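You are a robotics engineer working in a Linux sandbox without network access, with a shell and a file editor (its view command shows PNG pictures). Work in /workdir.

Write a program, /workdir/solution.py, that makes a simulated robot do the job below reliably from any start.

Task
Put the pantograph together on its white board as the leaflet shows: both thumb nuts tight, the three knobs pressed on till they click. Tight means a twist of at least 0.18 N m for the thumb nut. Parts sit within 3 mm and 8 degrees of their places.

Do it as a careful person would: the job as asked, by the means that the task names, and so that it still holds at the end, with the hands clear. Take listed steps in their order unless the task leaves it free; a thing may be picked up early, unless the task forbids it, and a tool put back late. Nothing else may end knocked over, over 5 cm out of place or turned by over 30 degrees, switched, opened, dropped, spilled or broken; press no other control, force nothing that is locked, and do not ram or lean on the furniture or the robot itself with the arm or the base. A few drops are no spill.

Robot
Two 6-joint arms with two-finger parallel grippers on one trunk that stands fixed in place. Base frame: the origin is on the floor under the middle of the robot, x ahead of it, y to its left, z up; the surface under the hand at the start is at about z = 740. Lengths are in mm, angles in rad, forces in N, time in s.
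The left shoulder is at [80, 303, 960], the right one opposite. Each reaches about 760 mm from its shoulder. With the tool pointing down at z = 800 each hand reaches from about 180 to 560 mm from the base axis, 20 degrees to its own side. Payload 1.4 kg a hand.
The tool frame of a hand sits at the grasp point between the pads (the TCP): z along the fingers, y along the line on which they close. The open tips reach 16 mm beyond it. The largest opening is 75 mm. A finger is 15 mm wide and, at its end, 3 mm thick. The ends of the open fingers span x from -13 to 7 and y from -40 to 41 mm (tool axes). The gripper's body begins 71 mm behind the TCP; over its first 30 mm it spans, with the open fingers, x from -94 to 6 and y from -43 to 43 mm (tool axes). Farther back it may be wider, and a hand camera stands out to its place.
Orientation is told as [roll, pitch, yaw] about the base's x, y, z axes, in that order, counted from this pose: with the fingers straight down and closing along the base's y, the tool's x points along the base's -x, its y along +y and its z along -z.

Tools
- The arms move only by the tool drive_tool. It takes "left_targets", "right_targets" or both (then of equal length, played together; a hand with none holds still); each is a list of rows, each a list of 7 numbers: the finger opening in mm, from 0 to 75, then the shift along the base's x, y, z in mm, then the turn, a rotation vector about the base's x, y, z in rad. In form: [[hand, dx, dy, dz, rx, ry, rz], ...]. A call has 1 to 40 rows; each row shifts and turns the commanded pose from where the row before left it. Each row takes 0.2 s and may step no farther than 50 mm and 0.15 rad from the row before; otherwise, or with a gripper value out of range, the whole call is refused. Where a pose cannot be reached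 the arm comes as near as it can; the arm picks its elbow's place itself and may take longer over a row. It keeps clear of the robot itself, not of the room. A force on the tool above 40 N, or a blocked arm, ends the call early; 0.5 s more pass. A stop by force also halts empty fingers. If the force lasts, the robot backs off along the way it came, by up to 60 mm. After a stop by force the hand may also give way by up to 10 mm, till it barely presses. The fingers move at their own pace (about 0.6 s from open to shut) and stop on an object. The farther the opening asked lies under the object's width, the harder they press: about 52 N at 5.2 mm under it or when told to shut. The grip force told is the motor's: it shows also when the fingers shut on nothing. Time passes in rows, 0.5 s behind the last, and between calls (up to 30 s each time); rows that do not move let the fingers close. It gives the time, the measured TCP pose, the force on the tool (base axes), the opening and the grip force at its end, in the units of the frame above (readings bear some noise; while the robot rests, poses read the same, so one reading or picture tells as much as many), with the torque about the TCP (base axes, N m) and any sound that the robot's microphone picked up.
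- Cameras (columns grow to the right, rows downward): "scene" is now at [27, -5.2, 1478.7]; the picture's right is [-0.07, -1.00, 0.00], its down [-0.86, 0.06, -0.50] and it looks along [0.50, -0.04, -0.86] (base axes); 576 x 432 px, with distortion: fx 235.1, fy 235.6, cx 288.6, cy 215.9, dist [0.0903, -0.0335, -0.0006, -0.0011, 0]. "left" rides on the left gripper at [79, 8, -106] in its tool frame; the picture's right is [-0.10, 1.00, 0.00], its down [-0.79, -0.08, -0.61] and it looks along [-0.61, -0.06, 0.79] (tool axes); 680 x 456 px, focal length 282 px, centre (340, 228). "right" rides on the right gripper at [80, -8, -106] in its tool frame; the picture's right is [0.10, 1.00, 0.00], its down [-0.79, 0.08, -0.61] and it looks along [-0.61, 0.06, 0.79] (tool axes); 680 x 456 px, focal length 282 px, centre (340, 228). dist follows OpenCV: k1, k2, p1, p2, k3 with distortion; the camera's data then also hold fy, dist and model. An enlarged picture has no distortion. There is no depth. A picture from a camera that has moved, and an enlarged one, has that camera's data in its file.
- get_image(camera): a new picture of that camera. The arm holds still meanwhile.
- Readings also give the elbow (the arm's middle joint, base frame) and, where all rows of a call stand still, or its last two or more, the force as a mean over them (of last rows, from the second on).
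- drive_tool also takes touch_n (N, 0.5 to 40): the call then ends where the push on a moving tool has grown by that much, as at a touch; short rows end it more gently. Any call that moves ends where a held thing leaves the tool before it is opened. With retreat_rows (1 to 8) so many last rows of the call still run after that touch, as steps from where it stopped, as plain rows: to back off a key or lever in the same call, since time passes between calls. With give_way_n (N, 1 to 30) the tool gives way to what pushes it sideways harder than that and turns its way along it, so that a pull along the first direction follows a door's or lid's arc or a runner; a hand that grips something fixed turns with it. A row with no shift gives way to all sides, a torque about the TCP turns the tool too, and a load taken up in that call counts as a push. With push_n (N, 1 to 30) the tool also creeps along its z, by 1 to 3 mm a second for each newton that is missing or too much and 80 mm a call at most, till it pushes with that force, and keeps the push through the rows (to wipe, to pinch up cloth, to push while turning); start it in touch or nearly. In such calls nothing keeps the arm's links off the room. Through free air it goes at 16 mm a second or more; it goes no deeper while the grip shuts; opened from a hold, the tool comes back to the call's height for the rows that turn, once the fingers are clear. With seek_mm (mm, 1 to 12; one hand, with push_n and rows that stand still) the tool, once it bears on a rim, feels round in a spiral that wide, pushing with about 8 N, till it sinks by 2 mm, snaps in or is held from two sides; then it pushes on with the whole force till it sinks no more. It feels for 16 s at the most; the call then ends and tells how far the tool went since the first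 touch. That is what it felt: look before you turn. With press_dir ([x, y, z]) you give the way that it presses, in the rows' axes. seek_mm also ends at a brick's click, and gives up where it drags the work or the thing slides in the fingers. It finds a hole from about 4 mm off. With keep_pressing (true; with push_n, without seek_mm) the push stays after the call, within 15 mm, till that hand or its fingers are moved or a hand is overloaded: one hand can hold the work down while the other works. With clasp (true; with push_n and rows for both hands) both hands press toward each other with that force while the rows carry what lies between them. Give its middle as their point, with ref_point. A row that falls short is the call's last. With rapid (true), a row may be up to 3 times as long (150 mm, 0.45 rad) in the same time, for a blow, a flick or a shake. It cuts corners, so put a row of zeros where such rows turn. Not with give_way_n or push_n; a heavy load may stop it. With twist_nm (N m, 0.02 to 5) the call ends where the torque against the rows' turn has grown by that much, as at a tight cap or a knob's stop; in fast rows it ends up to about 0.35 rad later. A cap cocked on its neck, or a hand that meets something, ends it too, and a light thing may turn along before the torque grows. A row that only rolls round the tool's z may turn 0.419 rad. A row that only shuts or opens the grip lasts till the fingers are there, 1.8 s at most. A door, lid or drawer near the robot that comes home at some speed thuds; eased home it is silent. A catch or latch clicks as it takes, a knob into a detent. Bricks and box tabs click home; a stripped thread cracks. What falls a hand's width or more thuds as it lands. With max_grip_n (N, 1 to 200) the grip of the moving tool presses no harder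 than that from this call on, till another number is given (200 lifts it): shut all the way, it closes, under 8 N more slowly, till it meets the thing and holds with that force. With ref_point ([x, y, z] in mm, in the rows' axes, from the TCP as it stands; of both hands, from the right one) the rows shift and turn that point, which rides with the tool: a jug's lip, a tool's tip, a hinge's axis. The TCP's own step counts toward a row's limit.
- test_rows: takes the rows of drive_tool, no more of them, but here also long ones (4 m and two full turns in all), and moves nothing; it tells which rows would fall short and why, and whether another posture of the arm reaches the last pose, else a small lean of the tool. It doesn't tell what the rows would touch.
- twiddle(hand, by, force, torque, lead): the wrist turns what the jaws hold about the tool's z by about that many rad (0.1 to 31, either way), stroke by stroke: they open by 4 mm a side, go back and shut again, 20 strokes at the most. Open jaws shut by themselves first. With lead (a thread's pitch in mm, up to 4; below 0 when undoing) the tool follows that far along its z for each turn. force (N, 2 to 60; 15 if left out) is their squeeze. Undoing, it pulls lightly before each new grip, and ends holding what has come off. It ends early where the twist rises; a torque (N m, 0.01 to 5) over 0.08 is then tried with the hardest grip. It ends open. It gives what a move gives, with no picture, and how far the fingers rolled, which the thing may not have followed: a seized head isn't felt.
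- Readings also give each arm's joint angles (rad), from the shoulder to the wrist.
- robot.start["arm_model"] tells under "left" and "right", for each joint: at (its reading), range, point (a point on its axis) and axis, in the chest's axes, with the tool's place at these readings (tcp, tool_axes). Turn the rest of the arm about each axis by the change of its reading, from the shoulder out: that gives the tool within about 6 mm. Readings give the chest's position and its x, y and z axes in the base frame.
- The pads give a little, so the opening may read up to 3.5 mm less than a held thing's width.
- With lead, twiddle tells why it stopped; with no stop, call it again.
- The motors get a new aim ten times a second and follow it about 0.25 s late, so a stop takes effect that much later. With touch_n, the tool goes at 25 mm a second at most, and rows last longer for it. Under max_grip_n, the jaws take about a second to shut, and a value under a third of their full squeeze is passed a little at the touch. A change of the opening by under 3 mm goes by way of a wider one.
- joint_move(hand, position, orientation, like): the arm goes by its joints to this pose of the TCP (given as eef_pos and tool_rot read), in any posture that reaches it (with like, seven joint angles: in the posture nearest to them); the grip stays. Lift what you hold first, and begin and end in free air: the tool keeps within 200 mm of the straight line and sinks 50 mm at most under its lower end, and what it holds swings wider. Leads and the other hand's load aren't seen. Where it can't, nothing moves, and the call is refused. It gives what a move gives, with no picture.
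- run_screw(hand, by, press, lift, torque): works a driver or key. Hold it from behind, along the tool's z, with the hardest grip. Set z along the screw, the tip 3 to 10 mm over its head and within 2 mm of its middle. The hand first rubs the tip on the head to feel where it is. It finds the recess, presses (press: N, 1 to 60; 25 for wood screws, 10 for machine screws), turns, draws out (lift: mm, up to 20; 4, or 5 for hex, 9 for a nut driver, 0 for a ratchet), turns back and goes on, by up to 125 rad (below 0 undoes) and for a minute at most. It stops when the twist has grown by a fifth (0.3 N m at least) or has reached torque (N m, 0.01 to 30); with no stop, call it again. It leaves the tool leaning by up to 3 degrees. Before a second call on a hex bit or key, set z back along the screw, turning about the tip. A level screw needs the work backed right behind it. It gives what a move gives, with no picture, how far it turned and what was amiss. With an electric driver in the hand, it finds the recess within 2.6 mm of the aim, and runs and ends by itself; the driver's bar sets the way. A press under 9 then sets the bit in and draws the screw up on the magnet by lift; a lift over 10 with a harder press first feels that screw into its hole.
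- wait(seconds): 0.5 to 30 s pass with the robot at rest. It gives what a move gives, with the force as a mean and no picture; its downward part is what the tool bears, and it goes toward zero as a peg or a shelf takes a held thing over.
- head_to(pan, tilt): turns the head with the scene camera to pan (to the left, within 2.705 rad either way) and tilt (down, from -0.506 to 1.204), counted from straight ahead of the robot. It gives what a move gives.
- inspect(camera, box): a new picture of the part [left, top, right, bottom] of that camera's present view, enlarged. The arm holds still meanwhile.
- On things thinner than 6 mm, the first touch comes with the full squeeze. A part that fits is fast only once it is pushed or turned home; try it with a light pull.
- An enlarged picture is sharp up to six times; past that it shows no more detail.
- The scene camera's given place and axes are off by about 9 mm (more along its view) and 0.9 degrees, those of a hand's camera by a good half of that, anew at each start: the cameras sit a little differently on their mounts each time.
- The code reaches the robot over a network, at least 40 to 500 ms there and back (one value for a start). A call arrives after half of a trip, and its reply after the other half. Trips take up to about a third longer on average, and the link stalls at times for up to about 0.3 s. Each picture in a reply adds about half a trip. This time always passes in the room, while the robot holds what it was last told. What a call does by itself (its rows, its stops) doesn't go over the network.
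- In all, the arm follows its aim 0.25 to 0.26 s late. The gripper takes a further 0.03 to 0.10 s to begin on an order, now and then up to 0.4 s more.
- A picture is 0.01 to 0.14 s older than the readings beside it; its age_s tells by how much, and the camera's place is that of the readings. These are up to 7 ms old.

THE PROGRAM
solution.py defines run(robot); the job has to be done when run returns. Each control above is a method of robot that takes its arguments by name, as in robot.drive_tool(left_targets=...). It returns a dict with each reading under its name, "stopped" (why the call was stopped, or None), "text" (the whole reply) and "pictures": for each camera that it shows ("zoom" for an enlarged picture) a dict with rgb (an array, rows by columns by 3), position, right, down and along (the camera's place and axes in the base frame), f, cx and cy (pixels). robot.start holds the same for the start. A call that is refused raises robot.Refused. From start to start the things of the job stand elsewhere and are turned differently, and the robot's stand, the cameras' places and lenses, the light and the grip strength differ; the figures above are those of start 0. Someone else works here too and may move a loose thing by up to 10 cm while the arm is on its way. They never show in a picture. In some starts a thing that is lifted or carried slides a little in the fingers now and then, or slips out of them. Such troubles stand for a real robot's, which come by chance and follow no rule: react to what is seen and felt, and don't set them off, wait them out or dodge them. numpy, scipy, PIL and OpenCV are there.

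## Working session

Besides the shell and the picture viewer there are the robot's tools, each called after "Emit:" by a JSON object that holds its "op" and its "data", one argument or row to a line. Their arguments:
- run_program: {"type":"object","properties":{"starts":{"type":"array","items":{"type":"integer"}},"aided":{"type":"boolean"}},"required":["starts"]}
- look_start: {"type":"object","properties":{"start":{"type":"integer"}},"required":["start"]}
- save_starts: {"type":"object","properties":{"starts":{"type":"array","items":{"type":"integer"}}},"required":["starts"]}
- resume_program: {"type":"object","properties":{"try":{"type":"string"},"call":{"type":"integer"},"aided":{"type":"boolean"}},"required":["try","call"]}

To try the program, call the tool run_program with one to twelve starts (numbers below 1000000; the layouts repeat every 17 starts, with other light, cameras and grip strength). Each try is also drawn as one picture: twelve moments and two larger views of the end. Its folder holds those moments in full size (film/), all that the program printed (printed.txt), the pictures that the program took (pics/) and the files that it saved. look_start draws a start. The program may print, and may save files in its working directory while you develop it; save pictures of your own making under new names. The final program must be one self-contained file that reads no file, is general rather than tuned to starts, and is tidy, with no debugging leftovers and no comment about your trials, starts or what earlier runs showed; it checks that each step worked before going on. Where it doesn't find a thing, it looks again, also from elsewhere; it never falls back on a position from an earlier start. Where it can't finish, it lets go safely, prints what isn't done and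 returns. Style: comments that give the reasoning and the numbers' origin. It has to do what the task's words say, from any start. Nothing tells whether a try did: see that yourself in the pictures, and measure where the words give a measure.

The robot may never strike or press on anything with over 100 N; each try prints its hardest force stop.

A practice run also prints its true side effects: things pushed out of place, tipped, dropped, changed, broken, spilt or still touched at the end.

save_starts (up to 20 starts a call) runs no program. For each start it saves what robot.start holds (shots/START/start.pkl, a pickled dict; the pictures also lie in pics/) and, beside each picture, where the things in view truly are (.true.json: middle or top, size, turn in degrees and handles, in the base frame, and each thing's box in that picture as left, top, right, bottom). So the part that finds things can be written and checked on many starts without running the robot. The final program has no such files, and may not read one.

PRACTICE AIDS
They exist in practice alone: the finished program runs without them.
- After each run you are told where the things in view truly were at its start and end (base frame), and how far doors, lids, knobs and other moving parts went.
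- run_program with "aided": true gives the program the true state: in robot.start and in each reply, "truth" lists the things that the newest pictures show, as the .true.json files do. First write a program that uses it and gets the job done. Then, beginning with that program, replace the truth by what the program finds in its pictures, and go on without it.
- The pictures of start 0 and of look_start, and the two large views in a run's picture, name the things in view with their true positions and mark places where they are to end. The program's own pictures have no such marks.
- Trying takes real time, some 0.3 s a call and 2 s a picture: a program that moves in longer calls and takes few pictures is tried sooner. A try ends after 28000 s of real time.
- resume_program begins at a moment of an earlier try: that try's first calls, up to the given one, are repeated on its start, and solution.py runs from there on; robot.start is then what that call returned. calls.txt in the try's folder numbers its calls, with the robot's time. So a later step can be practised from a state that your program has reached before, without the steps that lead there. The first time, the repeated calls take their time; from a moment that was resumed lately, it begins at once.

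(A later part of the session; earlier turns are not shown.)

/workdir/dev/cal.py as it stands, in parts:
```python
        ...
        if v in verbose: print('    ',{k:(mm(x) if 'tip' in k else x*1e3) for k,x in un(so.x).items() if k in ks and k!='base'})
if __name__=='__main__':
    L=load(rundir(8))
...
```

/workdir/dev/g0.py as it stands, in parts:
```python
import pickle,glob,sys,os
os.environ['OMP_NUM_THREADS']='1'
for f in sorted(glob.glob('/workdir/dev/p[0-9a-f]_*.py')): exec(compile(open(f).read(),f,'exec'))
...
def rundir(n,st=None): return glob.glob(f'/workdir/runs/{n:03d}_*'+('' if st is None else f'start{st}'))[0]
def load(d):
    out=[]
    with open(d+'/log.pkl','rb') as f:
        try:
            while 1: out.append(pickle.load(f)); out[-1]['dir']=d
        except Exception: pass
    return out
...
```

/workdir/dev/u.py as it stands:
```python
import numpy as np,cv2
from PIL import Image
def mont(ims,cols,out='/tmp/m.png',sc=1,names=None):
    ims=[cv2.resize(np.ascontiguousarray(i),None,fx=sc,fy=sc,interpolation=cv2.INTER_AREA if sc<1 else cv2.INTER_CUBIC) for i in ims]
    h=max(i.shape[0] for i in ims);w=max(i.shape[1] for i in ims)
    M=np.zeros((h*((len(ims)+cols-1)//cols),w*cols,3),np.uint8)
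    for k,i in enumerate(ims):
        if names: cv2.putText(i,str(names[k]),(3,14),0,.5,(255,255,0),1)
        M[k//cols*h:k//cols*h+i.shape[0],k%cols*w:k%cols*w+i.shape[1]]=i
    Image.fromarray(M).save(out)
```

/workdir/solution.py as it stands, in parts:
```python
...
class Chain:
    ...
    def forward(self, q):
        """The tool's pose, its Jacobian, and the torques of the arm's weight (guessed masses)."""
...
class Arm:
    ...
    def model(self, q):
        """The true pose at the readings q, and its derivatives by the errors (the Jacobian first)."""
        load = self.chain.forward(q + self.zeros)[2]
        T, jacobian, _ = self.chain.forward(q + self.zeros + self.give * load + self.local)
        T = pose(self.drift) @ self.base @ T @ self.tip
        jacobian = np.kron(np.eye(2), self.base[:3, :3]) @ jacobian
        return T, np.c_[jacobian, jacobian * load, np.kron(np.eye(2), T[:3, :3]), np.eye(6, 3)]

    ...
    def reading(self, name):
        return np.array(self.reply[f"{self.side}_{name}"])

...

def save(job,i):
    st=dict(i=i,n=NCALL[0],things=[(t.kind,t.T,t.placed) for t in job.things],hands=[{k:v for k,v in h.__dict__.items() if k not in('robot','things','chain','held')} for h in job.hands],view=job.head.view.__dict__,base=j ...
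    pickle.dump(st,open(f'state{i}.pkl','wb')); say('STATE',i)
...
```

```bash
cd /workdir/runs; grep -vE "cand|aside|seat" 017_start0/log.txt | cut -c1-150 | head -100
```

```text
[40 112s] STATE 0
[40 112s] PLAN pivot foot (far) right [   2.3 -347.2  -14.1] [100.8   0.    0. ] 0.37 [ 2.  -0.2] [1.1 0.1]
[43 120s] sight pivot foot 0.96 446 [-1.4 -3.2  2.3 -6.   4.4 19.9]
[46 125s] sight pivot foot 0.95 442 [ 0.2  1.   0.2 -6.5  3.7  3.8]
[51 132s] at grasp [-1.5  0.3 -1.2  1.3  2.3 -1. ]
[56 143s] measure [0.94] 321 [ 0.2 -0.   1.3 -1.5 11.5 -6.2] 6.5
[62 157s] measure [0.96] 320 [  0.3  -0.1  -0.3  -3.    2.6 -10.3] 6.5
[65 161s] measure [0.95] 320 [-0.1  0.   0.1  1.1 -1.4  5.2] 6.5
[69 169s] measure [0.93] 320 [ 0.  -0.  -0.  -0.9 -0.4 -3. ] 6.5
[79 178s] measure [0.92] 199 [  0.6  -0.1  -0.6  -4.1   9.3 -14.7] 6.5
[79 178s] sits 0 [-0.4  0.1  0.4 -4.8  8.2 16. ] [0.1 0.2 3.1]
[84 183s] check pivot foot 0.9 322 [  0.    0.2  -0.  -11.6  21.3   6.4]
[84 183s] STATE 1
[84 183s] PLAN pivot foot (near) right [-105.  -412.9  -14.1] [-88.   0.   0.] 0.22 [2.2 0.4] [ 1.9 -0.4]
[87 191s] sight pivot foot 0.98 442 [-1.5 -4.6  2.4 -2.7  5.6  8.3]
[90 196s] sight pivot foot 0.98 446 [ 0.7  0.8  0.2 -3.6  6.3  1.9]
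[95 203s] at grasp [-1.1  0.2 -1.2 -0.1  1.9  0. ]
[101 216s] measure [0.95] 303 [ 1.5 -0.   0.6  5.5 18.3  5.6] 6.8
[106 227s] measure [0.95] 303 [ 0.2 -0.  -0.1  1.1  1.4  4. ] 6.8
[113 234s] measure [0.9] 183 [ 0.4  0.  -0.4  0.8  3.3 12.3] 6.8
[113 234s] sits 0 [  -0.6   -0.3   -0.     0.7    5.9 1558.3] [-1.9 -0.9  1.5]
[118 239s] check pivot foot 0.93 320 [ -0.2   0.   -0.6 -15.1  10.5   4.7]
[118 239s] STATE 2
[118 239s] PLAN threaded foot (left) right [  37.4 -292.7  -14.1] [ 6.4 77.8  0. ] 0.22 [ 1.7 -0. ] [ 1.1 -0. ]
[121 246s] sight threaded foot 0.9 446 [ -0.2  -1.9   0.7  -7.2   1.6 -31.5]
[124 251s] sight threaded foot 0.95 444 [-0.  -0.1  0.5 -8.1  1.3 -0.8]
[128 257s] at grasp [-1.5  0.7 -0.1 -0.6  5.7 -0.7]
[133 268s] measure [0.96] 306 [ 0.1 -0.1  1.5  0.8 -1.7 -8.3] 6.5
[137 276s] measure [0.96] 309 [ 0.3  0.  -0.1  3.4  4.7 17.3] 6.5
[145 283s] measure [0.92] 187 [ -0.   -0.   -0.1  -2.9  -2.3 -12.4] 6.5
[145 283s] sits 0 [ 0.2  0.2  0.1  3.9 -4.   5.3] [1.  1.1 2.2]
[150 288s] check threaded foot 0.9 326 [ 0.  -0.2  0.4 -1.1  3.8  4.9]
[150 288s] STATE 3
[150 288s] PLAN threaded foot (right) right [-113.4 -357.6  -14. ] [  6.4 -77.8   0. ] 0.22 [2.3 0.3] [ 1.7 -0.2]
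[153 295s] sight threaded foot 0.87 448 [-1.2 -2.7  1.1 -5.9  4.6 -6.1]
[156 300s] sight threaded foot 0.9 448 [ 0.1  0.2  0.4 -7.1  4.1  5.2]
[161 308s] at grasp [ 1.  -1.1 -0.2 -4.3 -5.6 -3.7]
[166 319s] measure [0.95] 309 [ 0.4  0.   0.5  2.5 -7.3  6.6] 6.8
[172 333s] measure [0.97] 308 [ 0.  -0.   0.   0.8 -0.7 -3.4] 6.8
[176 340s] measure [0.96] 308 [-0.   0.   0.  -0.5  1.2  2.1] 6.8
[182 355s] measure [0.97] 308 [-0.  -0.   0.   1.  -1.2  1.4] 6.8
[192 369s] measure [0.92] 189 [ 0.3 -0.  -0.3 -0.9 -0.5 -1. ] 6.8
[192 369s] sits 0 [  -0.8    0.4    0.3   -5.4   -1.9 1574.4] [-0.6 -0.1  0.4]
[197 374s] check threaded foot 0.87 322 [-0.8  0.4 -0.  -1.6  2.  -1.3]
[197 374s] STATE 4
[197 374s] PLAN long bar (anchor, left, far) left [ 45.2 401.1  -2.5] [ 6.4 77.8 20. ] 0.22 [1.5 0.1] [ 1.1 -0. ]
[201 386s] sight long bar 0.95 387 [-4.9  4.5 -3.3 -1.2  6.8 -0.1]
[205 394s] sight long bar 0.95 392 [-0.8 -1.7 -0.5  1.9 11.1 -2.1]
[209 400s] at grasp [ 2.   0.9 -1.1  1.5 -3.6  0.9]
[214 410s] measure [0.94] 304 [ 0.3 -0.2  0.7 -9.1 14.1 -6.5] 18.7
[220 424s] measure [0.92] 303 [-0.   0.1  0.1 -2.2 -0.5  2.3] 18.7
[223 428s] measure [0.92] 303 [ 0.   0.  -0.  -0.8  0.2  0.7] 18.7
[235 441s] measure [0.9] 242 [ 0.2  0.1 -0.1  1.9 -1.5  1. ] 18.7
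[235 441s] sits 0 [0.2 0.1 0.1 0.3 0.1 4.3] [ 1.2 -0.3  1.4]
[240 446s] check long bar 0.89 323 [ 0.4  0.  -0.   0.4  0.6  2.6]
[240 446s] STATE 5
[240 446s] PLAN short bar (near, right) left [  2.6 288.2  -2.3] [-40.8 -38.9  20. ] 0.3 [2.  0.4] [1.1 0.2]
[243 453s] sight short bar 0.92 372 [-1.5  2.2 -0.  -0.2  0.8 -1.6]
[246 458s] sight short bar 0.93 371 [-0.8 -0.5 -0.7 -0.7  2.5  2.8]
[250 463s] at grasp [-1.   0.7 -0.6  1.   2.9  1.7]
[255 473s] measure [0.86] 303 [ 0.6 -0.   1.5 -1.3  2.3  2. ] 18.7
[260 484s] measure [0.86] 301 [-0.   0.   0.1 -2.3  0.1  0. ] 18.7
[263 488s] measure [0.86] 302 [ 0.   0.  -0.  -0.9  0.6  0.1] 18.7
[269 502s] measure [0.87] 301 [ 0.   0.  -0.  -1.2  0.5 -0.3] 18.7
[284 530s] measure [0.85] 302 [ 0.1  0.  -0.  -3.5 11.5  0.4] 18.7
[284 530s] sits 0 [-0.4 -3.2 29.7 -1.5 -3.1  1.3] [-0.8  0.7  8.8]
[290 542s] measure [0.89] 306 [ 0.1  0.  -0.  -2.4 13.9 -0.9] 18.7
[290 542s] sits 3 [  5.1  -7.9  30.7 -11.4 -12.4   0. ] [-1.2  1.9  8.5]
[296 554s] measure [0.82] 228 [  0.1  -0.3   0.7   6.  -62.8   6.4] 18.7
[296 554s] sits 5 [  5.3  -2.8  13.7 -37.6 -49.3  -2.5] [ 1.2 -0.9  6.5]
[300 558s] measure [0.84] 296 [ -0.9   0.3  -1.4  -2.8 -33.5  -5.6] 18.7
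[304 565s] measure [0.82] 296 [-0.   0.   0.  -1.3 -1.1  0. ] 18.7
[310 580s] measure [0.8] 296 [ 0.  -0.   0.1  0.2  1.4  0. ] 18.7
[322 594s] measure [0.76, 0.76] 235 [ 0.6 -0.2  0.6  4.4 42.1  1.9] 18.7
[322 594s] sits 0 [ 0.3  0.3  7.6 17.5 29.2 -0.3] [ 2.2 -3.7  5.5]
[329 605s] measure [0.73, 0.61] 201 [-0.1  0.2 -0.4 -2.2 36.5 -3.7] 18.7
[329 605s] sits 3 [ 1.8 -1.5  4.6 34.8 53.7  2.6] [-0.1  0.6  3.2]
[336 617s] measure [0.74, 0.58] 214 [-4.  -0.   1.2 -0.7 -8.5  1.1] 18.7
[336 617s] sits 5 [ 4.5 -4.3  3.3 32.6 50.   0.8] [-2.4  1.3  2.9]
[340 621s] measure [0.83] 300 [ 3.9  0.  -1.3  1.  -5.5 -1.1] 18.7
[346 636s] measure [0.85] 300 [ 0.   0.  -0.1 -0.2  0.5 -0.1] 18.7
[352 650s] measure [0.85] 300 [ 0.   0.  -0.  -0.8  0.6  0.3] 18.7
[362 661s] measure [0.86] 221 [  0.   -0.   -0.   -1.4 -14.2   1.3] 18.7
[362 661s] sits 0 [  1.2  -1.5  13.9 -17.1 -22.3  -1.2] [-1.3  1.4  4.5]
[368 672s] measure [0.8] 226 [  0.   -0.1   0.2   1.8 -28.8   2.2] 18.7
[368 672s] sits 3 [  1.2  -1.2  11.4 -30.1 -40.1 -10.7] [-0.9  1.5  6.2]
[376 684s] measure [0.75, 0.75] 244 [ 0.1  0.1 -0.5 -3.2 56.6 -2.8] 18.7
[376 684s] sits 5 [ 0.4  0.1  1.2  8.7 10.6 -4.3] [-3.1  2.5  3.7]
[381 689s] check short bar 0.85 300 [ 0.9 -0.4  1.2  1.8  2.4 -3.7]
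[381 689s] STATE 6
[381 689s] PLAN short bar (near, left) left [ 54.  349.7  -2.4] [-40.8  38.9  29. ] 0.22 [1.6 0.2] [1.3 1.5]
[384 696s] sight short bar 0.96 393 [-3.2  4.3 -3.   0.3  3.5 -2.4]
[387 701s] sight short bar 0.98 368 [-0.2 -1.4 -0.5 -1.1  6.7 -0.9]
[391 707s] at grasp [-0.8  0.7 -1.7  1.6  6.2  4.9]
[396 718s] measure [0.78, 0.78] 295 [ 0.4 -0.1  1.1  0.2  9.2 -2.3] 18.7
[402 732s] measure [0.77, 0.77] 295 [ 0.1  0.1 -0.1 -6.2  1.6 -0.5] 18.7
[408 746s] measure [0.78, 0.78] 295 [ 0.1  0.1 -0.1 -5.   0.1 -0.1] 18.7
[423 762s] measure [0.8] 242 [ 0.1 -0.   0.1 -1.7 13.4  1.2] 18.7
[423 762s] sits 0 [-0.3  0.2  0.7 -7.5 10.5  8.3] [ 1.1 -0.7  5.9]
[428 767s] check short bar 0.82 314 [ 0.2  0.3  0.3 -3.   4.9  9.3]
```

```bash
cd /workdir/runs; awk -F'[[ ]' '$2>=255 && $2<=322' 017_start0/log.txt | grep -E "aside|seat" | cut -c1-150; awk -F'[[ ]' '$2>=396' 017_start0/log.txt | grep -v cand | cut -c1-150 | head -50
```

```text
[255 473s]   seat near 0.77 100 [ 0.2 -0.2 -0.6]
[255 473s]   seat right 0.0 0 [-0.7  0.5 -0. ]
[255 473s] aside [0.6 1.7 2.  6.9 0.7 0.3]
[260 484s]   seat near 0.69 80 [ 0.8 -0.6 -0.5]
[260 484s]   seat right 0.0 0 [-0.7  0.5 -0. ]
[260 484s] aside [-1.2 -1.2 -3.3  1.4  1.4  0.7]
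[263 488s]   seat near 0.77 103 [ 0.3 -0.4 -0.5]
[263 488s]   seat right 0.0 0 [-0.7  0.5 -0. ]
[263 488s] aside [ 0.9  1.1  1.7  1.2 -1.2  1.8]
[269 502s]   seat near 0.89 104 [ 0.2 -0.3 -0.5]
[269 502s]   seat right 0.0 0 [-0.7  0.5 -0. ]
[269 502s] aside [ 1.8 -0.5 -0.4  0.  -5.8  1.8]
[300 558s]   seat near 0.26 112 [ 0.2 -0.3 -0.5]
[300 558s]   seat right 0.0 0 [-0.7  0.5 -0. ]
[300 558s] aside [  2.5   0.4   1.9 -30.8 -51.4   2.6]
[304 565s]   seat near 0.31 90 [ 0.2 -0.3 -0.5]
[304 565s]   seat right 0.0 0 [-0.7  0.5 -0. ]
[304 565s] aside [-1.   0.2  2.3  5.6  1.   2.1]
[310 580s]   seat near 0.38 77 [ 0.2 -0.3 -0.5]
[310 580s]   seat right 0.0 0 [-0.7  0.5 -0. ]
[310 580s] aside [ 0.9  0.4 -2.4 -1.1 -1.9  2.4]
[396 718s] measure [0.78, 0.78] 295 [ 0.4 -0.1  1.1  0.2  9.2 -2.3] 18.7
[396 718s]   seat near 0.0 0 [ 1.3 -0.7 -0.5]
[396 718s]   seat left 0.83 12 [0.4 0.2 0.3]
[396 718s] aside [-0.7 -1.8  7.8 -5.5  7.  -3.8]
[402 732s] measure [0.77, 0.77] 295 [ 0.1  0.1 -0.1 -6.2  1.6 -0.5] 18.7
[402 732s]   seat near 0.0 0 [ 1.3 -0.7 -0.5]
[402 732s]   seat left 0.0 0 [0.4 0.2 0.3]
[402 732s] aside [ 1.   1.6 -1.6  1.6  6.8  7.4]
[408 746s] measure [0.78, 0.78] 295 [ 0.1  0.1 -0.1 -5.   0.1 -0.1] 18.7
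[408 746s]   seat near 0.0 0 [ 1.3 -0.7 -0.5]
[408 746s]   seat left 0.0 0 [0.4 0.2 0.3]
[408 746s] aside [-0.8 -0.1 -2.2  5.3  2.4 -4.9]
[423 762s] measure [0.8] 242 [ 0.1 -0.   0.1 -1.7 13.4  1.2] 18.7
[423 762s] sits 0 [-0.3  0.2  0.7 -7.5 10.5  8.3] [ 1.1 -0.7  5.9]
[428 767s] check short bar 0.82 314 [ 0.2  0.3  0.3 -3.   4.9  9.3]
[428 767s] STATE 7
[428 767s] PLAN long bar (lead, right, far) left [-24.3 441.8  -2.3] [-4.   8.3 29. ] 0.15 [ 1.7 -0. ] [ 0.9 -1.6]
[431 775s] sight long bar 0.83 387 [-5.3  5.7 -3.4 -0.9  5.9 -1.2]
[434 779s] sight long bar 0.84 392 [ 0.8 -1.6  0.7  2.5 10.5 -1.3]
[437 784s] at grasp [ 0.3  0.4  0.1 -2.6  4.6  3. ]
[453 813s] check long bar 0.63 385 [ 1.3  0.1  2.4 -2.   2.3  2.3]
[453 813s] PLAN long bar (lead, right, far) right [-0.5  7.1 31.4] [  6.4 -77.8  29. ] 0.22 [ 1.3 -0.1] [ 1.5 -0.3]
[458 831s] sight long bar 0.43 404 [-0.9 -0.4 -2.3 -0.4  0.3 -3. ]
[458 831s] TROUBLE the long bar is not where it was
[467 839s] TROUBLE no loose long bar is to be seen
[473 839s] TROUBLE no loose long bar is to be seen
[479 839s] TROUBLE no loose long bar is to be seen
[485 839s] TROUBLE no loose long bar is to be seen
[491 839s] TROUBLE no loose long bar is to be seen
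[491 839s] GIVE UP no loose long bar is to be seen
[494 839s] real 1092.9486107826233 cpu 36.052634749
```

```bash
cd /workdir/dev; cat > t.py <<'E'
from g0 import *
d=rundir(17,0)
ns=[268,283,289,295,321,328,335,361,375,380,422,427]
mont([np.array(Image.open(f'{d}/p{n:04d}.png').convert('RGB')) for n in ns],3,'/tmp/m.png',.75,ns)
E
python3 t.py
```

```text
(no output)
```

View /tmp/m.png

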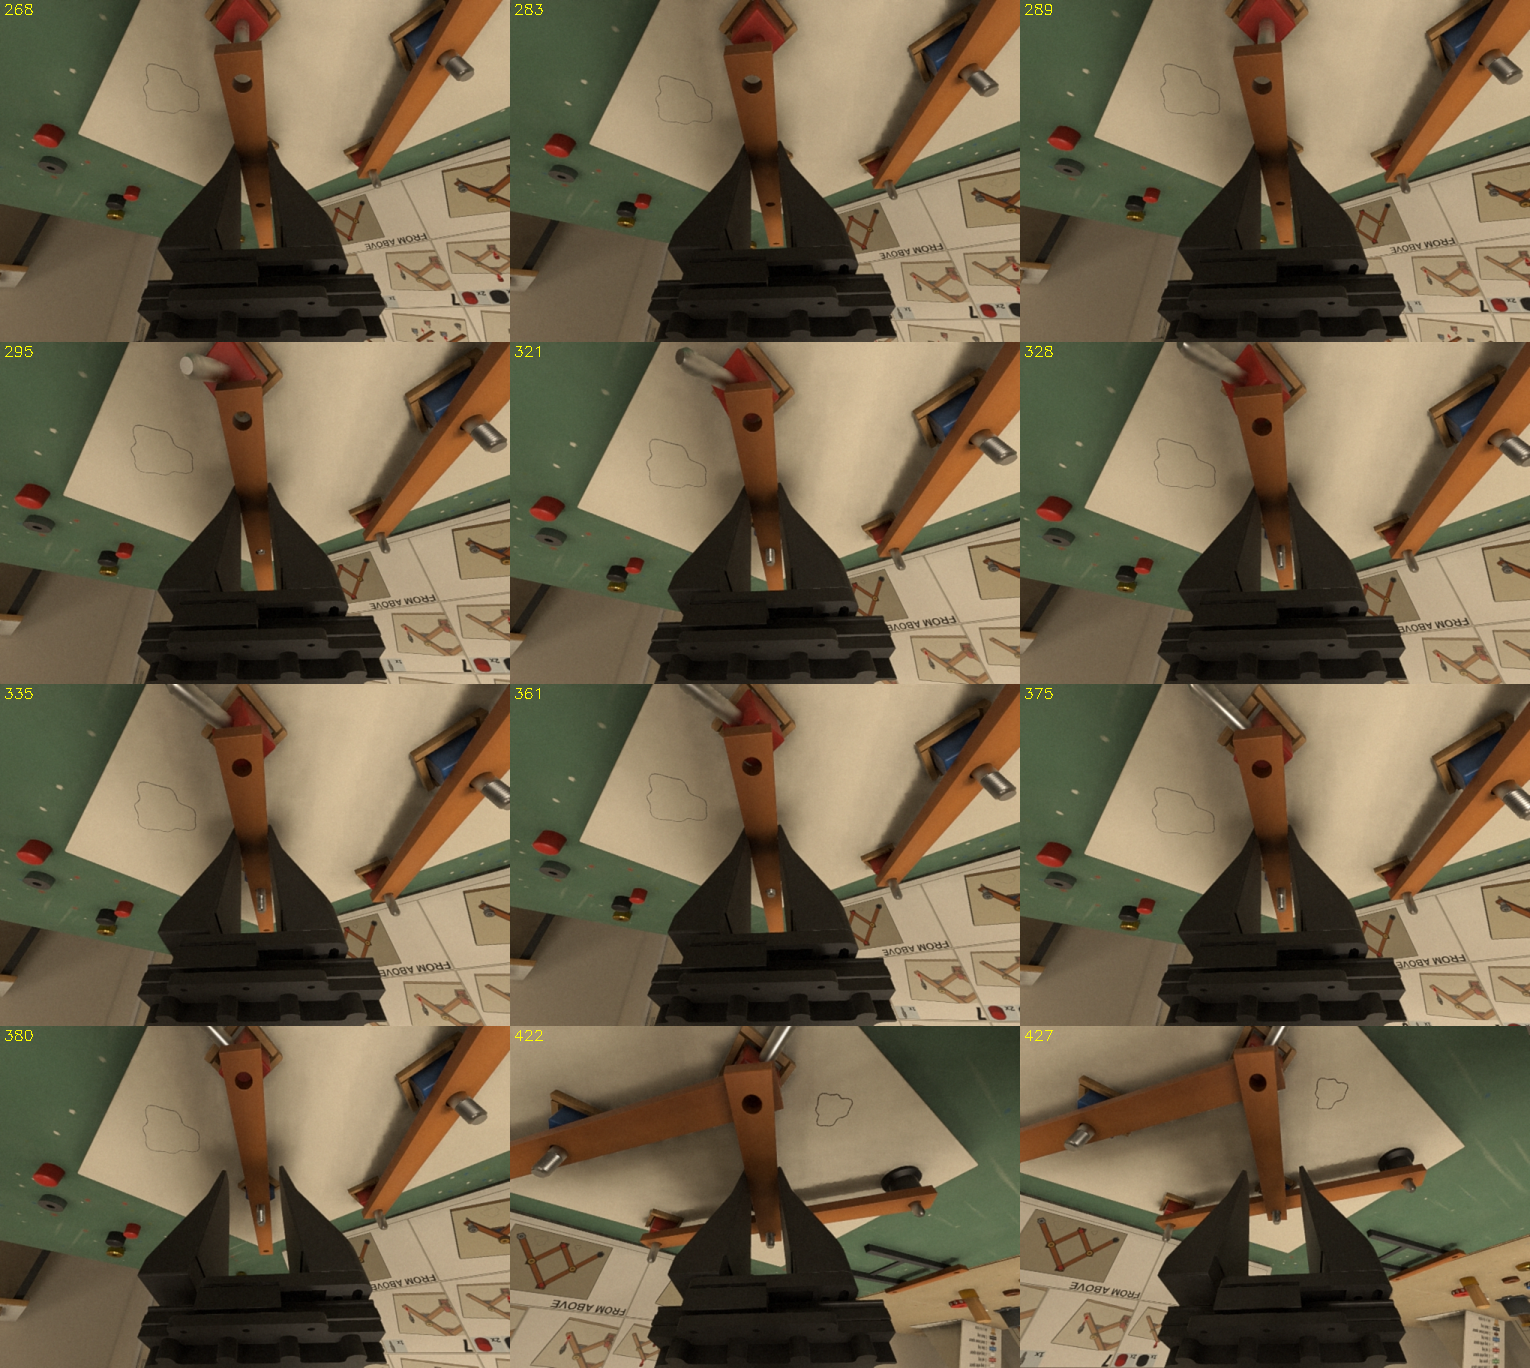

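```bash
cd /workdir/runs; awk '/STATE 7/,/TIGHTEN/' 017_start1/log.txt | cut -c1-150 | head -50; awk '/STATE 10/,0' 017_start1/log.txt | grep -v "cand\|aside\|measure"| cut -c1-150 | head -12
```

```text
[327 695s] STATE 7
[327 695s] PLAN long bar (lead, right, far) left [-35.2 389.4  -2.3] [-4.   8.3 29. ] 0.3 [ 1.7 -0.3] [1.  1.2]
[330 704s] sight long bar 0.94 399 [-1.6  1.6  1.4 -0.3  3.  -1.7]
[333 710s] sight long bar 0.95 397 [-0.7  0.3 -1.2 -0.4  5.4  1.5]
[336 717s] at grasp [-0.8 -0.9 -0.5 -4.3  3.7 -0.9]
[350 744s] check long bar 0.84 404 [ 1.   1.3  0.   0.7 -0.8  1.8]
[350 744s] PLAN long bar (lead, right, far) right [-2.1  9.6 29. ] [  6.4 -77.8  29. ] 0.59 [ 1.  -0.1] [ 1.4 -0.2]
[354 760s] sight long bar 0.85 449 [-0.5  0.2 -0.2 -0.8  1.3 -1.3]
[357 766s] sight long bar 0.85 420 [ 0.5  1.1  0.1 -0.   0.2 -1.1]
[361 774s] at grasp [ 0.1 -1.2 -0.5 -3.2  4.5 -1.6]
[366 784s] measure [0.85] 383 [ 0.4 -0.  -0.6 -0.2  2.3  0.2] 18.8
[366 784s]   seat right 0.0 0 [ 0.5  0.8 -0.6]
[366 784s]   seat far 0.0 0 [-0.4 -0.5  0.1]
[366 784s] aside [-0.2 -0.6  8.  -3.6  1.7  7.3]
[369 789s] measure [0.86] 380 [-0.   0.   0.1 -0.  -0.1  0.2] 18.8
[369 789s]   seat right 0.0 0 [ 0.5  0.8 -0.6]
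[369 789s]   seat far 0.95 19 [-0.6 -0.2  0.1]
[369 789s] aside [-0.3 -0.  -1.8  0.   0.8 -3.6]
[380 807s] measure [0.86] 380 [-0.1  0.  -0.1 -0.8  2.7  1.6] 18.8
[380 807s] sits 0 [  8.4   5.3  21.1  21.8 -31.9  -2.6] [-1.1 -1.8  8.1]
[386 823s] measure [0.86] 395 [-0.1  0.  -0.2 -1.7  9.3  1.3] 18.8
[386 823s] sits 3 [ 10.    6.2  21.1  23.6 -24.9  -2.1] [-1.1 -0.1  7.3]
[392 838s] measure [0.85] 403 [-0.1  0.  -0.1 -2.   7.   1.6] 18.8
[392 838s] sits 5 [ 10.9   6.6  21.1  22.6 -23.8   1.3] [-1.8 -0.8  8.2]
[396 843s] measure [0.85] 401 [ 0.1 -0.  -0.2  0.2  1.1 -0.1] 18.8
[396 843s]   seat right 0.0 0 [ 0.5  0.8 -0.6]
[396 843s]   seat far 0.0 0 [-0.6 -0.2  0.1]
[396 843s] aside [5.9 3.5 2.6 5.6 4.1 1.7]
[402 860s] measure [0.83] 404 [-0.   0.   0.1 -0.4 -0.1  0.4] 18.8
[402 860s]   seat right 0.0 0 [ 0.5  0.8 -0.6]
[402 860s]   seat far 0.96 24 [-0.6 -0.2  0.1]
[402 860s] aside [ 0.3  0.4 -0.5  2.7  0.8  1.8]
[413 876s] measure [0.69, 0.69] 348 [-0.2  0.1  0.1 -2.   0.   0.5] 18.8
[413 876s] sits 0 [-0.6  0.3  0.2  1.8  4.5  1.4] [-0.1  0.3  0.4]
[418 883s] check long bar 0.69 377 [-0.6  0.7 -0.2  0.9 -1.2 -0.1]
[418 883s] STATE 8
[418 883s] PLAN thumb nut (left) right [ 179.  -328.6  -14.1] [ 6.4 77.8 38. ] 0.74 [1.  0.1] [ 1.1 -0. ]
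[421 892s] sight thumb nut 0.84 466 [-4.1 -3.8 -4.9 -0.5  9.1  0. ]
[424 898s] sight thumb nut 0.86 464 [ 0.6 -0.4 -0.2 -5.5  6.2  0. ]
[428 906s] at grasp [-1.5  1.5 -1.6  1.4  7.3  0.5]
[433 919s] measure [0.86] 390 [-1.   0.1  1.  10.2  3.8 -2.5] 25.2
[433 919s]   seat left 0.86 104 [ 0.4  1.2 -0.3]
[433 919s] aside [ -0.2  -0.5   2.9 -17.3   0.6   4.5]
[439 936s] measure [0.82] 388 [-0.3  0.   0.4 -0.7 -0.6  0.3] 25.2
[439 936s]   seat left 0.8 104 [ 0.4  1.2 -0.3]
[439 936s] aside [ 1.6 -0.4  1.3  0.9  1.8 -1.4]
[445 953s] measure [0.82] 388 [-0.   0.   0.  -0.4 -0.3  0.2] 25.2
[445 953s]   seat left 0.79 105 [ 0.4  1.3 -0.3]
[445 953s] aside [ 0.5  0.5  0.3  2.  -1.2  0.4]
[453 964s] measure [0.89] 390 [ 0.4 -0.  -0.6  0.7 -2.   0.1] 25.2
[840 1771s] STATE 10
[840 1771s] PLAN anchor knob (anchor) left [ -74.7 -230.7  -14.2] [-88.  155.6  29. ] 0.59 [ 1.  -0.1] [ 2.4 -0.1]
[845 1791s] sight anchor knob 0.99 404 [-0.5 -2.2 -0.8 -1.9 -2.7  0. ]
[848 1797s] sight anchor knob 0.93 392 [ 0.4  0.3  1.  -2.1 -2.3  0. ]
[853 1808s] at grasp [-3.6 -2.4 -2.1 -7.1 10.3 -4.6]
[870 1838s] sits 0 [  2.8  -1.1   2.5 -21.2 -25.2 706. ] [ 0.3 -0.8 -0.3]
[871 1841s] press 8 [ 1.7 -0.4  0.3] 0
[872 1842s] SOUND drive_tool snap
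[872 1842s] press 12 [ 2.6 -1.3  4.8] 1
[877 1848s] check anchor knob 0.98 322 [  2.6  -1.3  -1.5 -16.1 -25.8   0. ]
[877 1848s] TROUBLE the anchor knob is seen 3 mm off its place, or askew
[886 1858s] TROUBLE no loose anchor knob is to be seen
```

```bash
cd /workdir/runs; for s in 0 1 5 6 7 8 10 12 14 16; do echo -n "$s: "; awk '/STATE/{printf "| %s:", $4} /sits/{printf "%s ", $4} /aside/{printf "."}' 017_start$s/log.txt; echo; done; grep -B6 -A6 blocked 017_start10/log.txt | cut -c1-150
```

```text
0: | 0:....0 | 1:..0 | 2:..0 | 3:....0 | 4:...0 | 5:....0 3 5 ...0 3 5 ...0 3 5 | 6:...0 | 7:
1: | 0:..0 | 1:..0 | 2:..0 | 3:....0 | 4:...0 | 5:...0 | 6:...0 | 7:..0 3 5 ..0 | 8:...0 | 9:...0 | 10:..0 
5: | 0:..0 | 1:..0 | 2:...0 | 3:..0 | 4:..0 | 5:..0 3 | 6:..0 | 7:..0 | 8:..0 | 9:...0 | 10:..0 | 11:..0 | 12:...0 | 13:..0 | 14:..0 
6: | 0:..0 | 1:...0 | 2:..0 | 3:..0 | 4:..0 | 5:..0 | 6:..0 | 7:...0 | 8:...0 | 9:..0 | 10:...0 | 11:..0 | 12:..0 | 13:..0 | 14:...0 
7: | 0:...0 | 1:...0 | 2:..0 | 3:...0 | 4:..0 | 5:..0 | 6:..0 | 7:..0 | 8:...0 | 9:..0 | 10:...0 | 11:..0 | 12:...0 | 13:..0 | 14:
8: | 0:..0 | 1:...0 | 2:....0 | 3:..0 | 4:..0 | 5:....0 3 5 ....0 3 5 .
10: | 0:....0 | 1:..0 | 2:...0 | 3:...0 | 4:..0 | 5:..0 3 5 ..0 | 6:...0 | 7:...0 | 8:..0 | 9:..0 | 10:..0 | 11:....0 | 12:..0 | 13:..0 | 14:...0 3 5 
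12: | 0:...0 | 1:..0 | 2:..0 | 3:...0 | 4:..0 | 5:..0 3 | 6:..0 3 | 7:..0 | 8:..0 | 9:..0 | 10:...0 | 11:..0 | 12:..0 | 13:..0 | 14:..0 
14: | 0:...0 | 1:..0 | 2:..0 | 3:...0 | 4:..0 | 5:...0 3 5 | 6:..0 | 7:..0 | 8:
16: | 0:..0 | 1:...0 | 2:...0 | 3:..0 | 4:...0 | 5:...0 | 6:..0 3 | 7:....0 | 8:..0 | 9:...0 3 5 ..0 3 5 ..0 3 5 ..0 3 | 10:..0 | 11:..0 | 12:...0 | 13:..0 | 14:..0 
[758 1470s] measure [0.87] 242 [ -0.5   0.1   0.8   2.8 -10.9  -1.4] 18.6
[758 1470s]   seat near 0.77 111 [0.2 0.7 0.4]
[758 1470s] aside [-0.1 -0.1 -1.9  6.  -8.   4.4]
[768 1480s] measure [0.87] 246 [ -0.2  -0.1   0.3  -0.6 -24.   -0.9] 18.6
[768 1480s] sits 0 [   1.6    2.2    2.4    9.9  -29.9 1215.7] [0.3 0.3 0.8]
[769 1482s] press 8 [1.5 3.  3.5] 0
[770 1484s] STOP stopped in row 3 (right hand): the arm was blocked; the commanded pose is now the measured one
[770 1484s] SOUND drive_tool snap
[770 1484s] press 12 [ 0.2  0.5 -2. ] 1
[775 1489s] check pivot knob 0.82 277 [ 1.4  2.  -1.3 -8.8 34.1  0. ]
[775 1489s] STATE 13
[775 1489s] PLAN lead holder (lead) right [  81.1 -428.3   -8.3] [ -88.  -155.6    0. ] 0.22 [1.2 0.1] [2. 0.]
[779 1500s] sight holder block 0.97 226 [-3.5 -0.4 -0.4 -7.3  1.5  3. ]
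```

```bash
cd /workdir/runs; for s in 5 8 10 12 14 16; do echo "== $s"; awk '/STATE/{st=$4} /aside/{a=$0} /sits 0/{z=$0; az=a} /sits 3/{print st, az; print st, z} /sits [35]/{print st,$0}' 017_start$s/log.txt | sed 's/  */ /g' | cut -c1-110; done
```

```text
== 5
5 [266 484s] aside [ 0.1 -0.5 -1.4 -0.1 -2.9 -6.3]
5 [276 496s] sits 0 [ 1.9 -2.2 11.5 -39.4 -52.4 -7.4] [-1.7 1.4 6. ]
5 [283 507s] sits 3 [ -1.2 0.2 0.8 -11.3 -12.9 -5. ] [ 0.6 -1.3 5. ]
== 8
5 [270 489s] aside [ 6.6 -1.3 0.4 -5.6 -19.5 -16.2]
5 [285 516s] sits 0 [ 7.5 -5.4 30.1 -15. 25.8 -28.4] [11. -2.3 11.6]
5 [291 529s] sits 3 [ 7. -5.9 30.1 -18.4 28.8 -32.6] [10.5 -0.9 11.4]
5 [297 542s] sits 5 [ 6.5 -6.3 30.1 -26.3 33. -36.8] [9. 1.2 8.4]
5 [319 588s] aside [ 4.3 -4.8 -3.4 -13.1 -25.4 -43.9]
5 [334 616s] sits 0 [ 4.3 -6.7 30. -24.5 28. -48.8] [15.1 -1.4 12.1]
5 [340 629s] sits 3 [ 4. -7.1 29.8 -23. 23.6 -53.6] [15.4 0. 13.1]
5 [346 642s] sits 5 [ 3.6 -7.2 29.6 -21.2 17.3 -58.4] [15.6 -3.1 11.6]
== 10
5 [245 463s] aside [ 0.5 0.5 -0.8 1.7 -1.3 2.6]
5 [255 476s] sits 0 [ 4.5 -2.8 13.6 -6.4 -7.1 -0.5] [-1.9 2.5 5.8]
5 [261 486s] sits 3 [ 5. -3.2 10.1 -42.4 -50.8 -1.2] [-1.1 2.4 6.3]
5 [267 497s] sits 5 [ 2.3 -2. 2.3 -20.2 -20.6 -3.9] [-0.4 0.4 3.5]
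14 [835 1602s] aside [-0. -0.5 0.6 -2.8 3.3 0.6]
14 [845 1612s] sits 0 [ 6.7 5.1 10.4 8.7 -28.4 520.1] [0. 0.4 2.2]
14 [850 1622s] sits 3 [ 7.6 5. 10.3 9. -29.6 516. ] [0.5 0. 2.6]
14 [854 1630s] sits 5 [ 2.1 1.6 -0.9 -1.3 -5.2 518.8] [ 0.4 -0.3 0.4]
== 12
5 [274 472s] aside [-0.7 -0.3 -1.6 -1.8 -2.8 -0.7]
5 [285 485s] sits 0 [ 0.8 -1.7 10.6 -59.9 -70.1 -0.2] [-0.3 -0.1 6.5]
5 [292 496s] sits 3 [-1.1 0.3 -0.4 -1.6 -3.7 -2.1] [ 0. -0.1 6.3]
6 [319 548s] aside [-0. 0.8 -1.1 -5. 0.8 3. ]
6 [329 559s] sits 0 [ 1.1 0.3 5.5 6.9 0.1 -4.1] [-1. 0. 4.7]
6 [335 569s] sits 3 [ 0. -0.7 -0.2 2.1 -2.4 -3.5] [0.9 0. 4.5]
== 14
5 [248 462s] aside [ 0.4 0.5 -0.9 2.2 -2.8 1.9]
5 [258 474s] sits 0 [ 1.1 -1.3 12.6 -40.7 -41.6 -1.6] [-1.6 2.1 5.7]
5 [265 486s] sits 3 [ -1.2 1. 2.2 -24.3 -27.5 -6.9] [ 0.8 -0.1 4. ]
5 [268 493s] sits 5 [ 0.6 -0.5 -0.1 -3.4 3.1 -3.2] [-1.4 -0.3 5.6]
== 16
6 [302 539s] aside [-0. 0.7 -0. 1. -0.8 0.9]
6 [314 551s] sits 0 [ 1.5 -0. 6.2 7.7 -7.6 -1.8] [-1.4 -0.7 5.9]
6 [321 562s] sits 3 [-0. -1.1 0.4 2.8 -7.3 -2. ] [-1.1 1.1 4. ]
9 [532 976s] aside [-0.3 0.3 0.6 -1.3 0.2 -0.6]
9 [544 989s] sits 0 [ 1.9 2. 11.8 6.8 -19.3 698.1] [-0.9 0.6 3.9]
9 [551 1000s] sits 3 [ 2.5 2.4 11.8 9.5 -24.5 699.9] [-0.1 0.1 4.8]
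9 [558 1012s] sits 5 [ 3.6 2.7 11.8 10.8 -26.7 697.5] [-1.4 -0.9 2.1]
9 [568 1029s] aside [-0.3 0.3 -0.2 3.9 -6.4 0.4]
9 [580 1041s] sits 0 [ 1.7 2.1 11.8 5.3 -13.8 700.4] [-0.6 -0.3 4.3]
9 [587 1052s] sits 3 [ 2. 2.7 11.7 8.3 -13.6 700.3] [0.1 0. 5.2]
9 [594 1064s] sits 5 [ 2.8 3.3 11.8 5.6 -22.2 695.8] [-0.4 0.4 3.4]
9 [602 1074s] aside [ 0.3 -0.5 0.8 -8.8 4.4 -2.5]
9 [614 1087s] sits 0 [ 2.5 2.2 11.8 6.5 -20.5 697.2] [-0.8 -1.3 4.3]
9 [621 1098s] sits 3 [ 2.9 2.6 11.8 5.8 -22.3 698.3] [-0.3 -1. 3.6]
9 [628 1110s] sits 5 [ 3.8 3.3 11.8 10.8 -22.7 694.4] [-1.4 -0.1 3.5]
9 [635 1117s] aside [-0.2 0.7 -0.2 -1.7 1. 0.6]
9 [647 1129s] sits 0 [ 3.7 3.8 11.8 6.7 -24.5 697.7] [-0.5 -0.4 3.4]
9 [656 1142s] sits 3 [ 2.7 2.6 7.8 10.6 -25.8 700.1] [ 0. -0.2 3.1]
```

```bash
cd /workdir/runs; for r in 002_start0 003_start0 004_start0 005_start0 006_start3 007_start0 008_start1 009_start0 010_start0; do echo "== $r $(wc -l < $r/calls.txt) calls"; awk '/^def run\(/{c++} c==1' $r/solution.py | head -14 | cut -c1-170; done | head -130; ls /workdir/dev
```

```text
== 002_start0 8 calls
def run(robot):
    s = robot.start
    print({k:v for k,v in s.items() if k!='pictures'})
    boxes=[[210,70,360,180],[218,88,290,125],[280,88,352,125],[220,118,292,150],[280,118,352,150],[225,140,290,175],[280,140,345,175],[230,175,350,260]]
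    for i,b in enumerate(boxes):
        r=robot.inspect(camera='scene',box=b)
        p=r['pictures']['zoom']
        print(r['text'], {k:v for k,v in p.items() if k!='rgb'}, p['rgb'].shape)
== 003_start0 68 calls
def run(robot):
    print(os.getcwd(), os.cpu_count(), sys.version)
    s = robot.start
    def show(r,tag=''):
        print(tag, 't',r['t'], r['right_eef_pos'], r['right_tool_rot'], 'F',r['right_wrist_force'], r['right_moment'], r['right_joint angles'], r['stopped'], list(r['pict
    def mv(d,rv=(0,0,0),n=1,w=75,**k):
        rows=[[w]+list(np.array(d)/n)+list(np.array(rv)/n)]*n
        t=time.time()
        r=robot.drive_tool(right_targets=rows,**k)
        show(r,f'{d} {rv} [{time.time()-t:.2f}]')
        return r
    show(s)
    r=mv([0,0,0]); print(r['text']); print(r.keys())
    mv([0,0,0])
== 004_start0 85 calls
def run(robot):
    a=Arm(robot,'right'); log=[]
    def rec(tag):
        log.append((tag,a.qc.copy(),a.q(),a.cmd.copy(),a.T(),a.r['right_wrist_force'],a.r['right_moment']))
        print(tag,(a.q()-a.qc)*1000, a.T()[:3,3]-a.cmd[:3,3], (a.q()-np.array(a.r['right_joint angles'])[J])*1000)
    a.go(tool(0.5,0.2,[400,-100,860])); rec('go')
    q0=a.qc.copy()
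    for k in list(range(1,13))+list(range(11,-13,-1))+list(range(-11,1)):
        a.play([a.k.fk(q0+0.004*k)]); rec('ramp')
    rng=np.random.default_rng(0)
    for amp,n in [(0.02,10),(0.03,16),(0.04,24)]:
      for i in range(6):
        q=q0+rng.normal(0,0.04,6)
        a.go(a.k.fk(q),step=10); rec('jump')
== 005_start0 166 calls
def run(robot):
    key=round(robot.start['left_eef_pos'][1])
    B={355:(447,-60),369:(347,-10),84:(347,140),104:(447,40),25:(347,40),-3:(347,-60),110:(447,90)}
    bc=np.array(B[min(B,key=lambda k:abs(k-key))],float)
    arms={s:Arm(robot,s) for s in ('left','right')}
    sg={'left':1,'right':-1}
    log=[];t0=time.time()
    def park(s): arms[s].go(tool(0,0,[300,sg[s]*420,940]))
    for s in arms: park(s)
    rng=np.random.default_rng(1)
    for s,a in arms.items():
        n=0
        while n<30:
            p=np.r_[bc+rng.uniform([-130,-140],[40,140]),rng.uniform(835,900)]
== 006_start3 88 calls
def run(robot):
    L=Arm(robot,'left');R=Arm(robot,'right');log={}
    def shot(tag,a,P=None,zs=(4,)):
        p=robot.get_image(camera=a.side)['pictures'][a.side]; e=dict(full=p,r={k:v for k,v in a.r.items() if k not in('pictures','truth')},z=[])
        if P is not None:
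          for P1,z in zip(np.atleast_2d(P),zs):
            X=np.array([p['right'],p['down'],p['along']])@(np.array(P1)-p['position']); u=X[:2]/X[2]*p['f']+[340,228]
            h=np.array([340,228])/z; u=np.clip(u,h,[680,456]-h)
            e['z'].append(robot.inspect(camera=a.side,box=[int(v) for v in np.r_[u-h,u+h]])['pictures']['zoom'])
        log[tag]=e
    R.go(tool(0,0,[370,-70,800]))
    L.go(tool(-1.57,.7,[370,100,860]));L.go(tool(-1.57,.7,[370,40,830]))
    for w in (75,40,20,0):
        R.w=w;R.play([R.cmd]*3); shot(f'own{w}',R,[370,-70,800],(2,))
== 007_start0 151 calls
def run(robot):
    R=Arm(robot,'right');log=[];k=R.k
    def rec(tag,**kw): log.append(dict(tag=tag,r={a:v for a,v in R.r.items() if a not in('pictures','truth')},cmd=R.cmd.copy(),qc=R.qc.copy(),**kw))
    qr=lambda:np.array(R.r['right_joint angles'])[J]
    rng=np.random.default_rng(1); d=np.array([4.5,13,5,6,7,7])*1e-3; sag=np.array([0,2.5,0,0,0,0])*1e-3
    for T in [tool(.5,0,[350,-120,850]),tool(.5,.4,[520,-50,850]),tool(0,0,[260,-250,870])]:
        R.go(T); rec('go')
        for i in range(10):
            g=qr()+rng.normal(size=6)*(.008 if i%2 else .02)
            qc=g-sag+np.sign(g-qr())*d*.8
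            R.play([k.fk(qc)]*(1 if i<5 else 3)); rec('step',g=g)
            e=g-qr(); s=np.sign(qc+sag-qr())
            qc=np.where(abs(e)<.0008,qc,np.where(np.sign(e)==s,qc+e,g-sag+np.sign(e)*d*.8))
            R.play([k.fk(qc)]); rec('trim',g=g)
== 008_start1 170 calls
def run(robot):
    hands=[Hand(robot,s,[]) for s in('left','right')]
    for h in hands: h.told_base=pose([-400,0,-754]); h.set_errors(h.errors); h.park()
    head=Head(robot); say(inv(head.base)[:3,3],yaw_of(head.base))
    tiles=[head.enlarge((x,y),(x+260,y+370)) for x in(-280,-70,140) for y in(-650,-340,-30,280)]
    tiles+=[head.enlarge((-300,150),(300,700)),enlarge(robot,'scene',head.view,around((135,-260),(400,260),(-14,270)))]
    keep(what='tiles',pics=[_pic(p) for p in tiles],base=head.base)
    for h in hands:
        h.told_base=head.base; h.set_errors(h.errors); h.calibrate(); say(h.side,len(h.sightings),h.errors)
        for j,z in [('near',50),('left',70),('right',40),('far',60),('anchor',70),('lead',50)]:
            p=np.r_[JOINT[j],z]; T=h.lenient(tool_at(p,h.bearing(p)))
            if h.margin(T)<0 or T[2,2]>-.8: continue
            h.travel(T); a=gap(h.T,T); ok=h.fix(h.view()); b=gap(h.T,T)
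            h.settle(T); c=gap(h.T,T); h.fix(h.view()); d=gap(h.T,T)
== 009_start0 104 calls
def run(robot):
    S=('left','right'); C={s:Chain(robot.start,s) for s in S}; qq=lambda r,s:np.array(r[s+'_joint angles'])[JOINTS]
    cmd={s:C[s].forward(qq(robot.start,s))[0] for s in S}; rng=np.random.default_rng(0)
    def play(P,**tag):
        rows={}
        for s in S:
            rows[s+'_targets']=[]
            for q in P[s]:
                T=C[s].forward(q)[0]; rows[s+'_targets'].append([75.]+gap(cmd[s],T).tolist()); cmd[s]=T
        r=robot.drive_tool(**rows); keep(what='d',q={s:qq(r,s) for s in S},aim={s:P[s][-1] for s in S},**tag)
    mode=abs(robot.start['left_eef_pos'][1]-354.8)<2
    PO=[(330,0),(450,0)] if mode else [(540,.45),(630,.7)]
    Q={s:C[s].inverse(tool_at([60+r,(330,-420)[i],880 if r<600 else 860],0,l)) for i,(s,(r,l)) in enumerate(zip(S,PO))}; say(Q)
    play({s:np.linspace(C[s].inverse(cmd[s]),Q[s],25) for s in S},v='go')
== 010_start0 178 calls
def run(robot):
    s='left'; C=Chain(robot.start,s); qq=lambda r:np.array(r[s+'_joint angles'])[JOINTS]
    cmd=[C.forward(qq(robot.start))[0]]; rng=np.random.default_rng(0)
    def play(P,**tag):
        rows=[]
        for q in P:
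            assert C.margin(q)>0,q
            T=C.forward(q)[0]; rows.append([75.]+gap(cmd[0],T).tolist()); cmd[0]=T
        r=robot.drive_tool(left_targets=rows); keep(what='d',q=qq(r),aim=P[-1],F=r['left_wrist_force'],M=r['left_moment'],text=r['text'],**tag)
    y=robot.start['left_eef_pos'][1]
    PO=[(520,.33),(520,.55)] if abs(y-354.8)<2 else [(620,.72),(440,0)]
    def dith(A,h,n): return [A*QUIVER*(-1)**k*(1-k/(n-1)) for k in range(n) for _ in range(h)]
    for po in PO:
        r,l=po; Q=C.inverse(tool_at([60+r,380,850 if l else 820],0.15,l)); say(Q*100)
a.py
b0.py
b1.py
b2.py
body.py
cal.py
cams6.pkl
ck.py
e1.py
e10.py
e2.py
e3.py
e4.py
e5.py
e6.py
e7.py
e8.py
e9.py
ed.py
fix5.pkl
fix5b.pkl
g0.py
g1.py
g2.py
g3.py
harness.py
lib0.py
mk.sh
p1_geom.py
p2_solid.py
p3_parts.py
p4_vision.py
p5_arm.py
p6_hand.py
p7_scene.py
p8_plan.py
p9_job.py
pa_job.py
t.py
t1.py
u.py
```

```bash
cd /workdir/runs; grep ramp 004_start0/printed.txt | cut -d']' -f1 | head -40 | awk '{$1=$1};1' | paste - - ; cd ../dev; cat > rp.py <<'E'
# replay a logged run against its own solution.py
import pickle,glob,sys,os,numpy as np
from PIL import Image
os.environ['OMP_NUM_THREADS']='1'
class End(BaseException): pass
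def replay(d,hook=None,until=10**9,src=None):
    L=[]
    with open(d+'/log.pkl','rb') as f:
        try:
            while 1:
                e=pickle.load(f)
                if e['what'] in('call','start'): L.append(e)
        except EOFError: pass
    s=open(src or d+'/solution.py').read(); s=s[:s.index('\ndef save(job')]
    G=dict(__name__='x',say=lambda *a:None,save=lambda *a:None,final=lambda *a:None,mm=lambda t:np.asarray(t)*[1,1,1,1e3,1e3,1e3],print=lambda *a:None); exec(compile(s,'sol','exec'),G)
    class R:
        class Refused(Exception): pass
        start=L[0]['start']; n=0
        def __getattr__(s,name):
            def g(**k):
                R.n+=1
                if R.n>=len(L) or R.n>until: raise End
                e=L[R.n]; assert e['name']==name,(R.n,name,e['name']); r=dict(e['r'])
                r['pictures']={c:dict(p,rgb=np.array(Image.open(f"{d}/p{p['no'][0]:04d}.png").convert('RGB'))) for c,p in (r.get('pictures') or {}).items()}
                return r
            return g
    if hook: hook(G,R)
    try: G['run'](R())
    except End: pass
    except Exception as x: print('exc',R.n,repr(x))
    return G
if __name__=='__main__':
    for d in sys.argv[1:]:
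        out=[]
        def hook(G,R):
            A=G['Arm']; dr=A.drive
            def drive(s,aims,**o):
                q0,a0=s.q,s.aim; r=dr(s,aims,**o); f=sys._getframe(1)
                out.append(dict(n=R.n,side=s.side,by=f.f_code.co_name,by2=f.f_back.f_code.co_name,goal=f.f_locals.get('goal'),entry=f.f_locals.get('entry'),q0=q0,a0=a0,aim=np.array(aims[-1]),q=s.q,T=s.T,J=s.model(s.q)[1][:,:6],F=s.reading('wrist_force'),M=s.reading('moment'),rows=len(aims),held=s.held and s.held.kind,ok=r,load=s.chain.forward(s.q)[2],Jr=s.chain.forward(s.q)[1]))
                return r
            A.drive=drive
        replay(d,hook); pickle.dump(out,open(d+'/drives.pkl','wb')); print(d,len(out))
E
(python3 rp.py ../runs/017_start{16,10,0} & python3 rp.py ../runs/017_start{12,5,1}; wait)
```

```text
ramp [ -4.9 -10.92 4.64 -4.87 -9.8 -7.81	ramp [ -4.36 -11.11 0.91 -4.63 -3.4 -3.39
ramp [-4.21 -8.78 -3.29 -6.84 -9.65 -7.19	ramp [-3.94 -8.45 -5.57 -6.55 -5.92 -4.95
ramp [ -2.36 -10.05 -5.13 -8.18 -5.21 -8.31	ramp [-5.12 -6.11 -6.06 -0.12 -9.58 -7.96
ramp [-4.08 -9.95 6.46 -3.25 -5.51 -4.86	ramp [ -6.89 -12.54 1.65 -5.72 -7.48 -7.66
ramp [ -4.19 -14.62 3.95 -7.6 -7.63 -7.91	ramp [-3.47 -8.22 0.04 -3.53 -6.98 -4.1
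ramp [ -5.52 -11.71 -2.86 -7.22 -11.3 -10.13	ramp [ -3.86 -11.38 -4.2 -5.35 -8.34 -4.41
ramp [-0.68 -7.35 -0.78 2.16 -4.62 -1.21	ramp [ 0.2 -5.02 0.81 7.2 -0.48 1.66
ramp [ 3.88 -0.81 1.8 5.09 4.31 7.28	ramp [3.85 1.21 7.19 5.21 3.34 8.22
ramp [5.64 4.93 2.29 5.93 3.66 6.93	ramp [ 7.21 10.41 -3.53 10.41 10.13 10.46
ramp [ 4.37 13.76 -5.52 6.25 6.69 3.57	ramp [ 4.02 16.47 -0.13 -1.2 4.39 8.13
ramp [ 4.35 16.34 5.09 0.4 4.72 5.49	ramp [ 2.31 14.84 3.19 -1.42 5.05 6.36
ramp [ 0.77 18.22 5.13 2.94 3.09 3.88	ramp [ 2.99 17.41 5.54 6.34 7.3 7.06
ramp [ 4.28 20.03 -0.61 9.74 8.71 5.36	ramp [ 3.38 18.88 0.2 9.89 6.76 2.52
ramp [ 1.21 20.11 -0.16 12.91 6.93 6.31	ramp [ 0.46 18.72 0.46 13.6 4.78 3.66
ramp [ 1.71 12.77 5.09 3.91 5.07 2.94	ramp [ 4.18 15.97 6.55 5.22 7.26 7.38
ramp [ 6.43 16.22 6.13 8.44 7.95 5.78	ramp [ 5.09 19.15 3.12 9.5 8.95 9.44
ramp [ 5.24 17.34 0.44 7.09 7.18 6.81	ramp [ 5.76 13.97 4.29 6.83 2.02 3.65
ramp [ 5.01 14.07 6.82 6.15 3.63 9.81	ramp [ 6.09 10.52 11. -0.23 6.05 6.33
ramp [ 2.98 6.49 8.4 -3.63 3.36 3.16	ramp [ 1.45 3.34 2.45 -1.54 -1.45 -0.41
ramp [ 0.25 -1.11 -1.35 -5.38 -0.89 -2.69	ramp [-3.74 -3.52 -4.67 -6.73 -5.93 -3.85
../runs/017_start12 524
../runs/017_start5 540
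../runs/017_start1 573
../runs/017_start16 599
../runs/017_start10 519
../runs/017_start0 279
```

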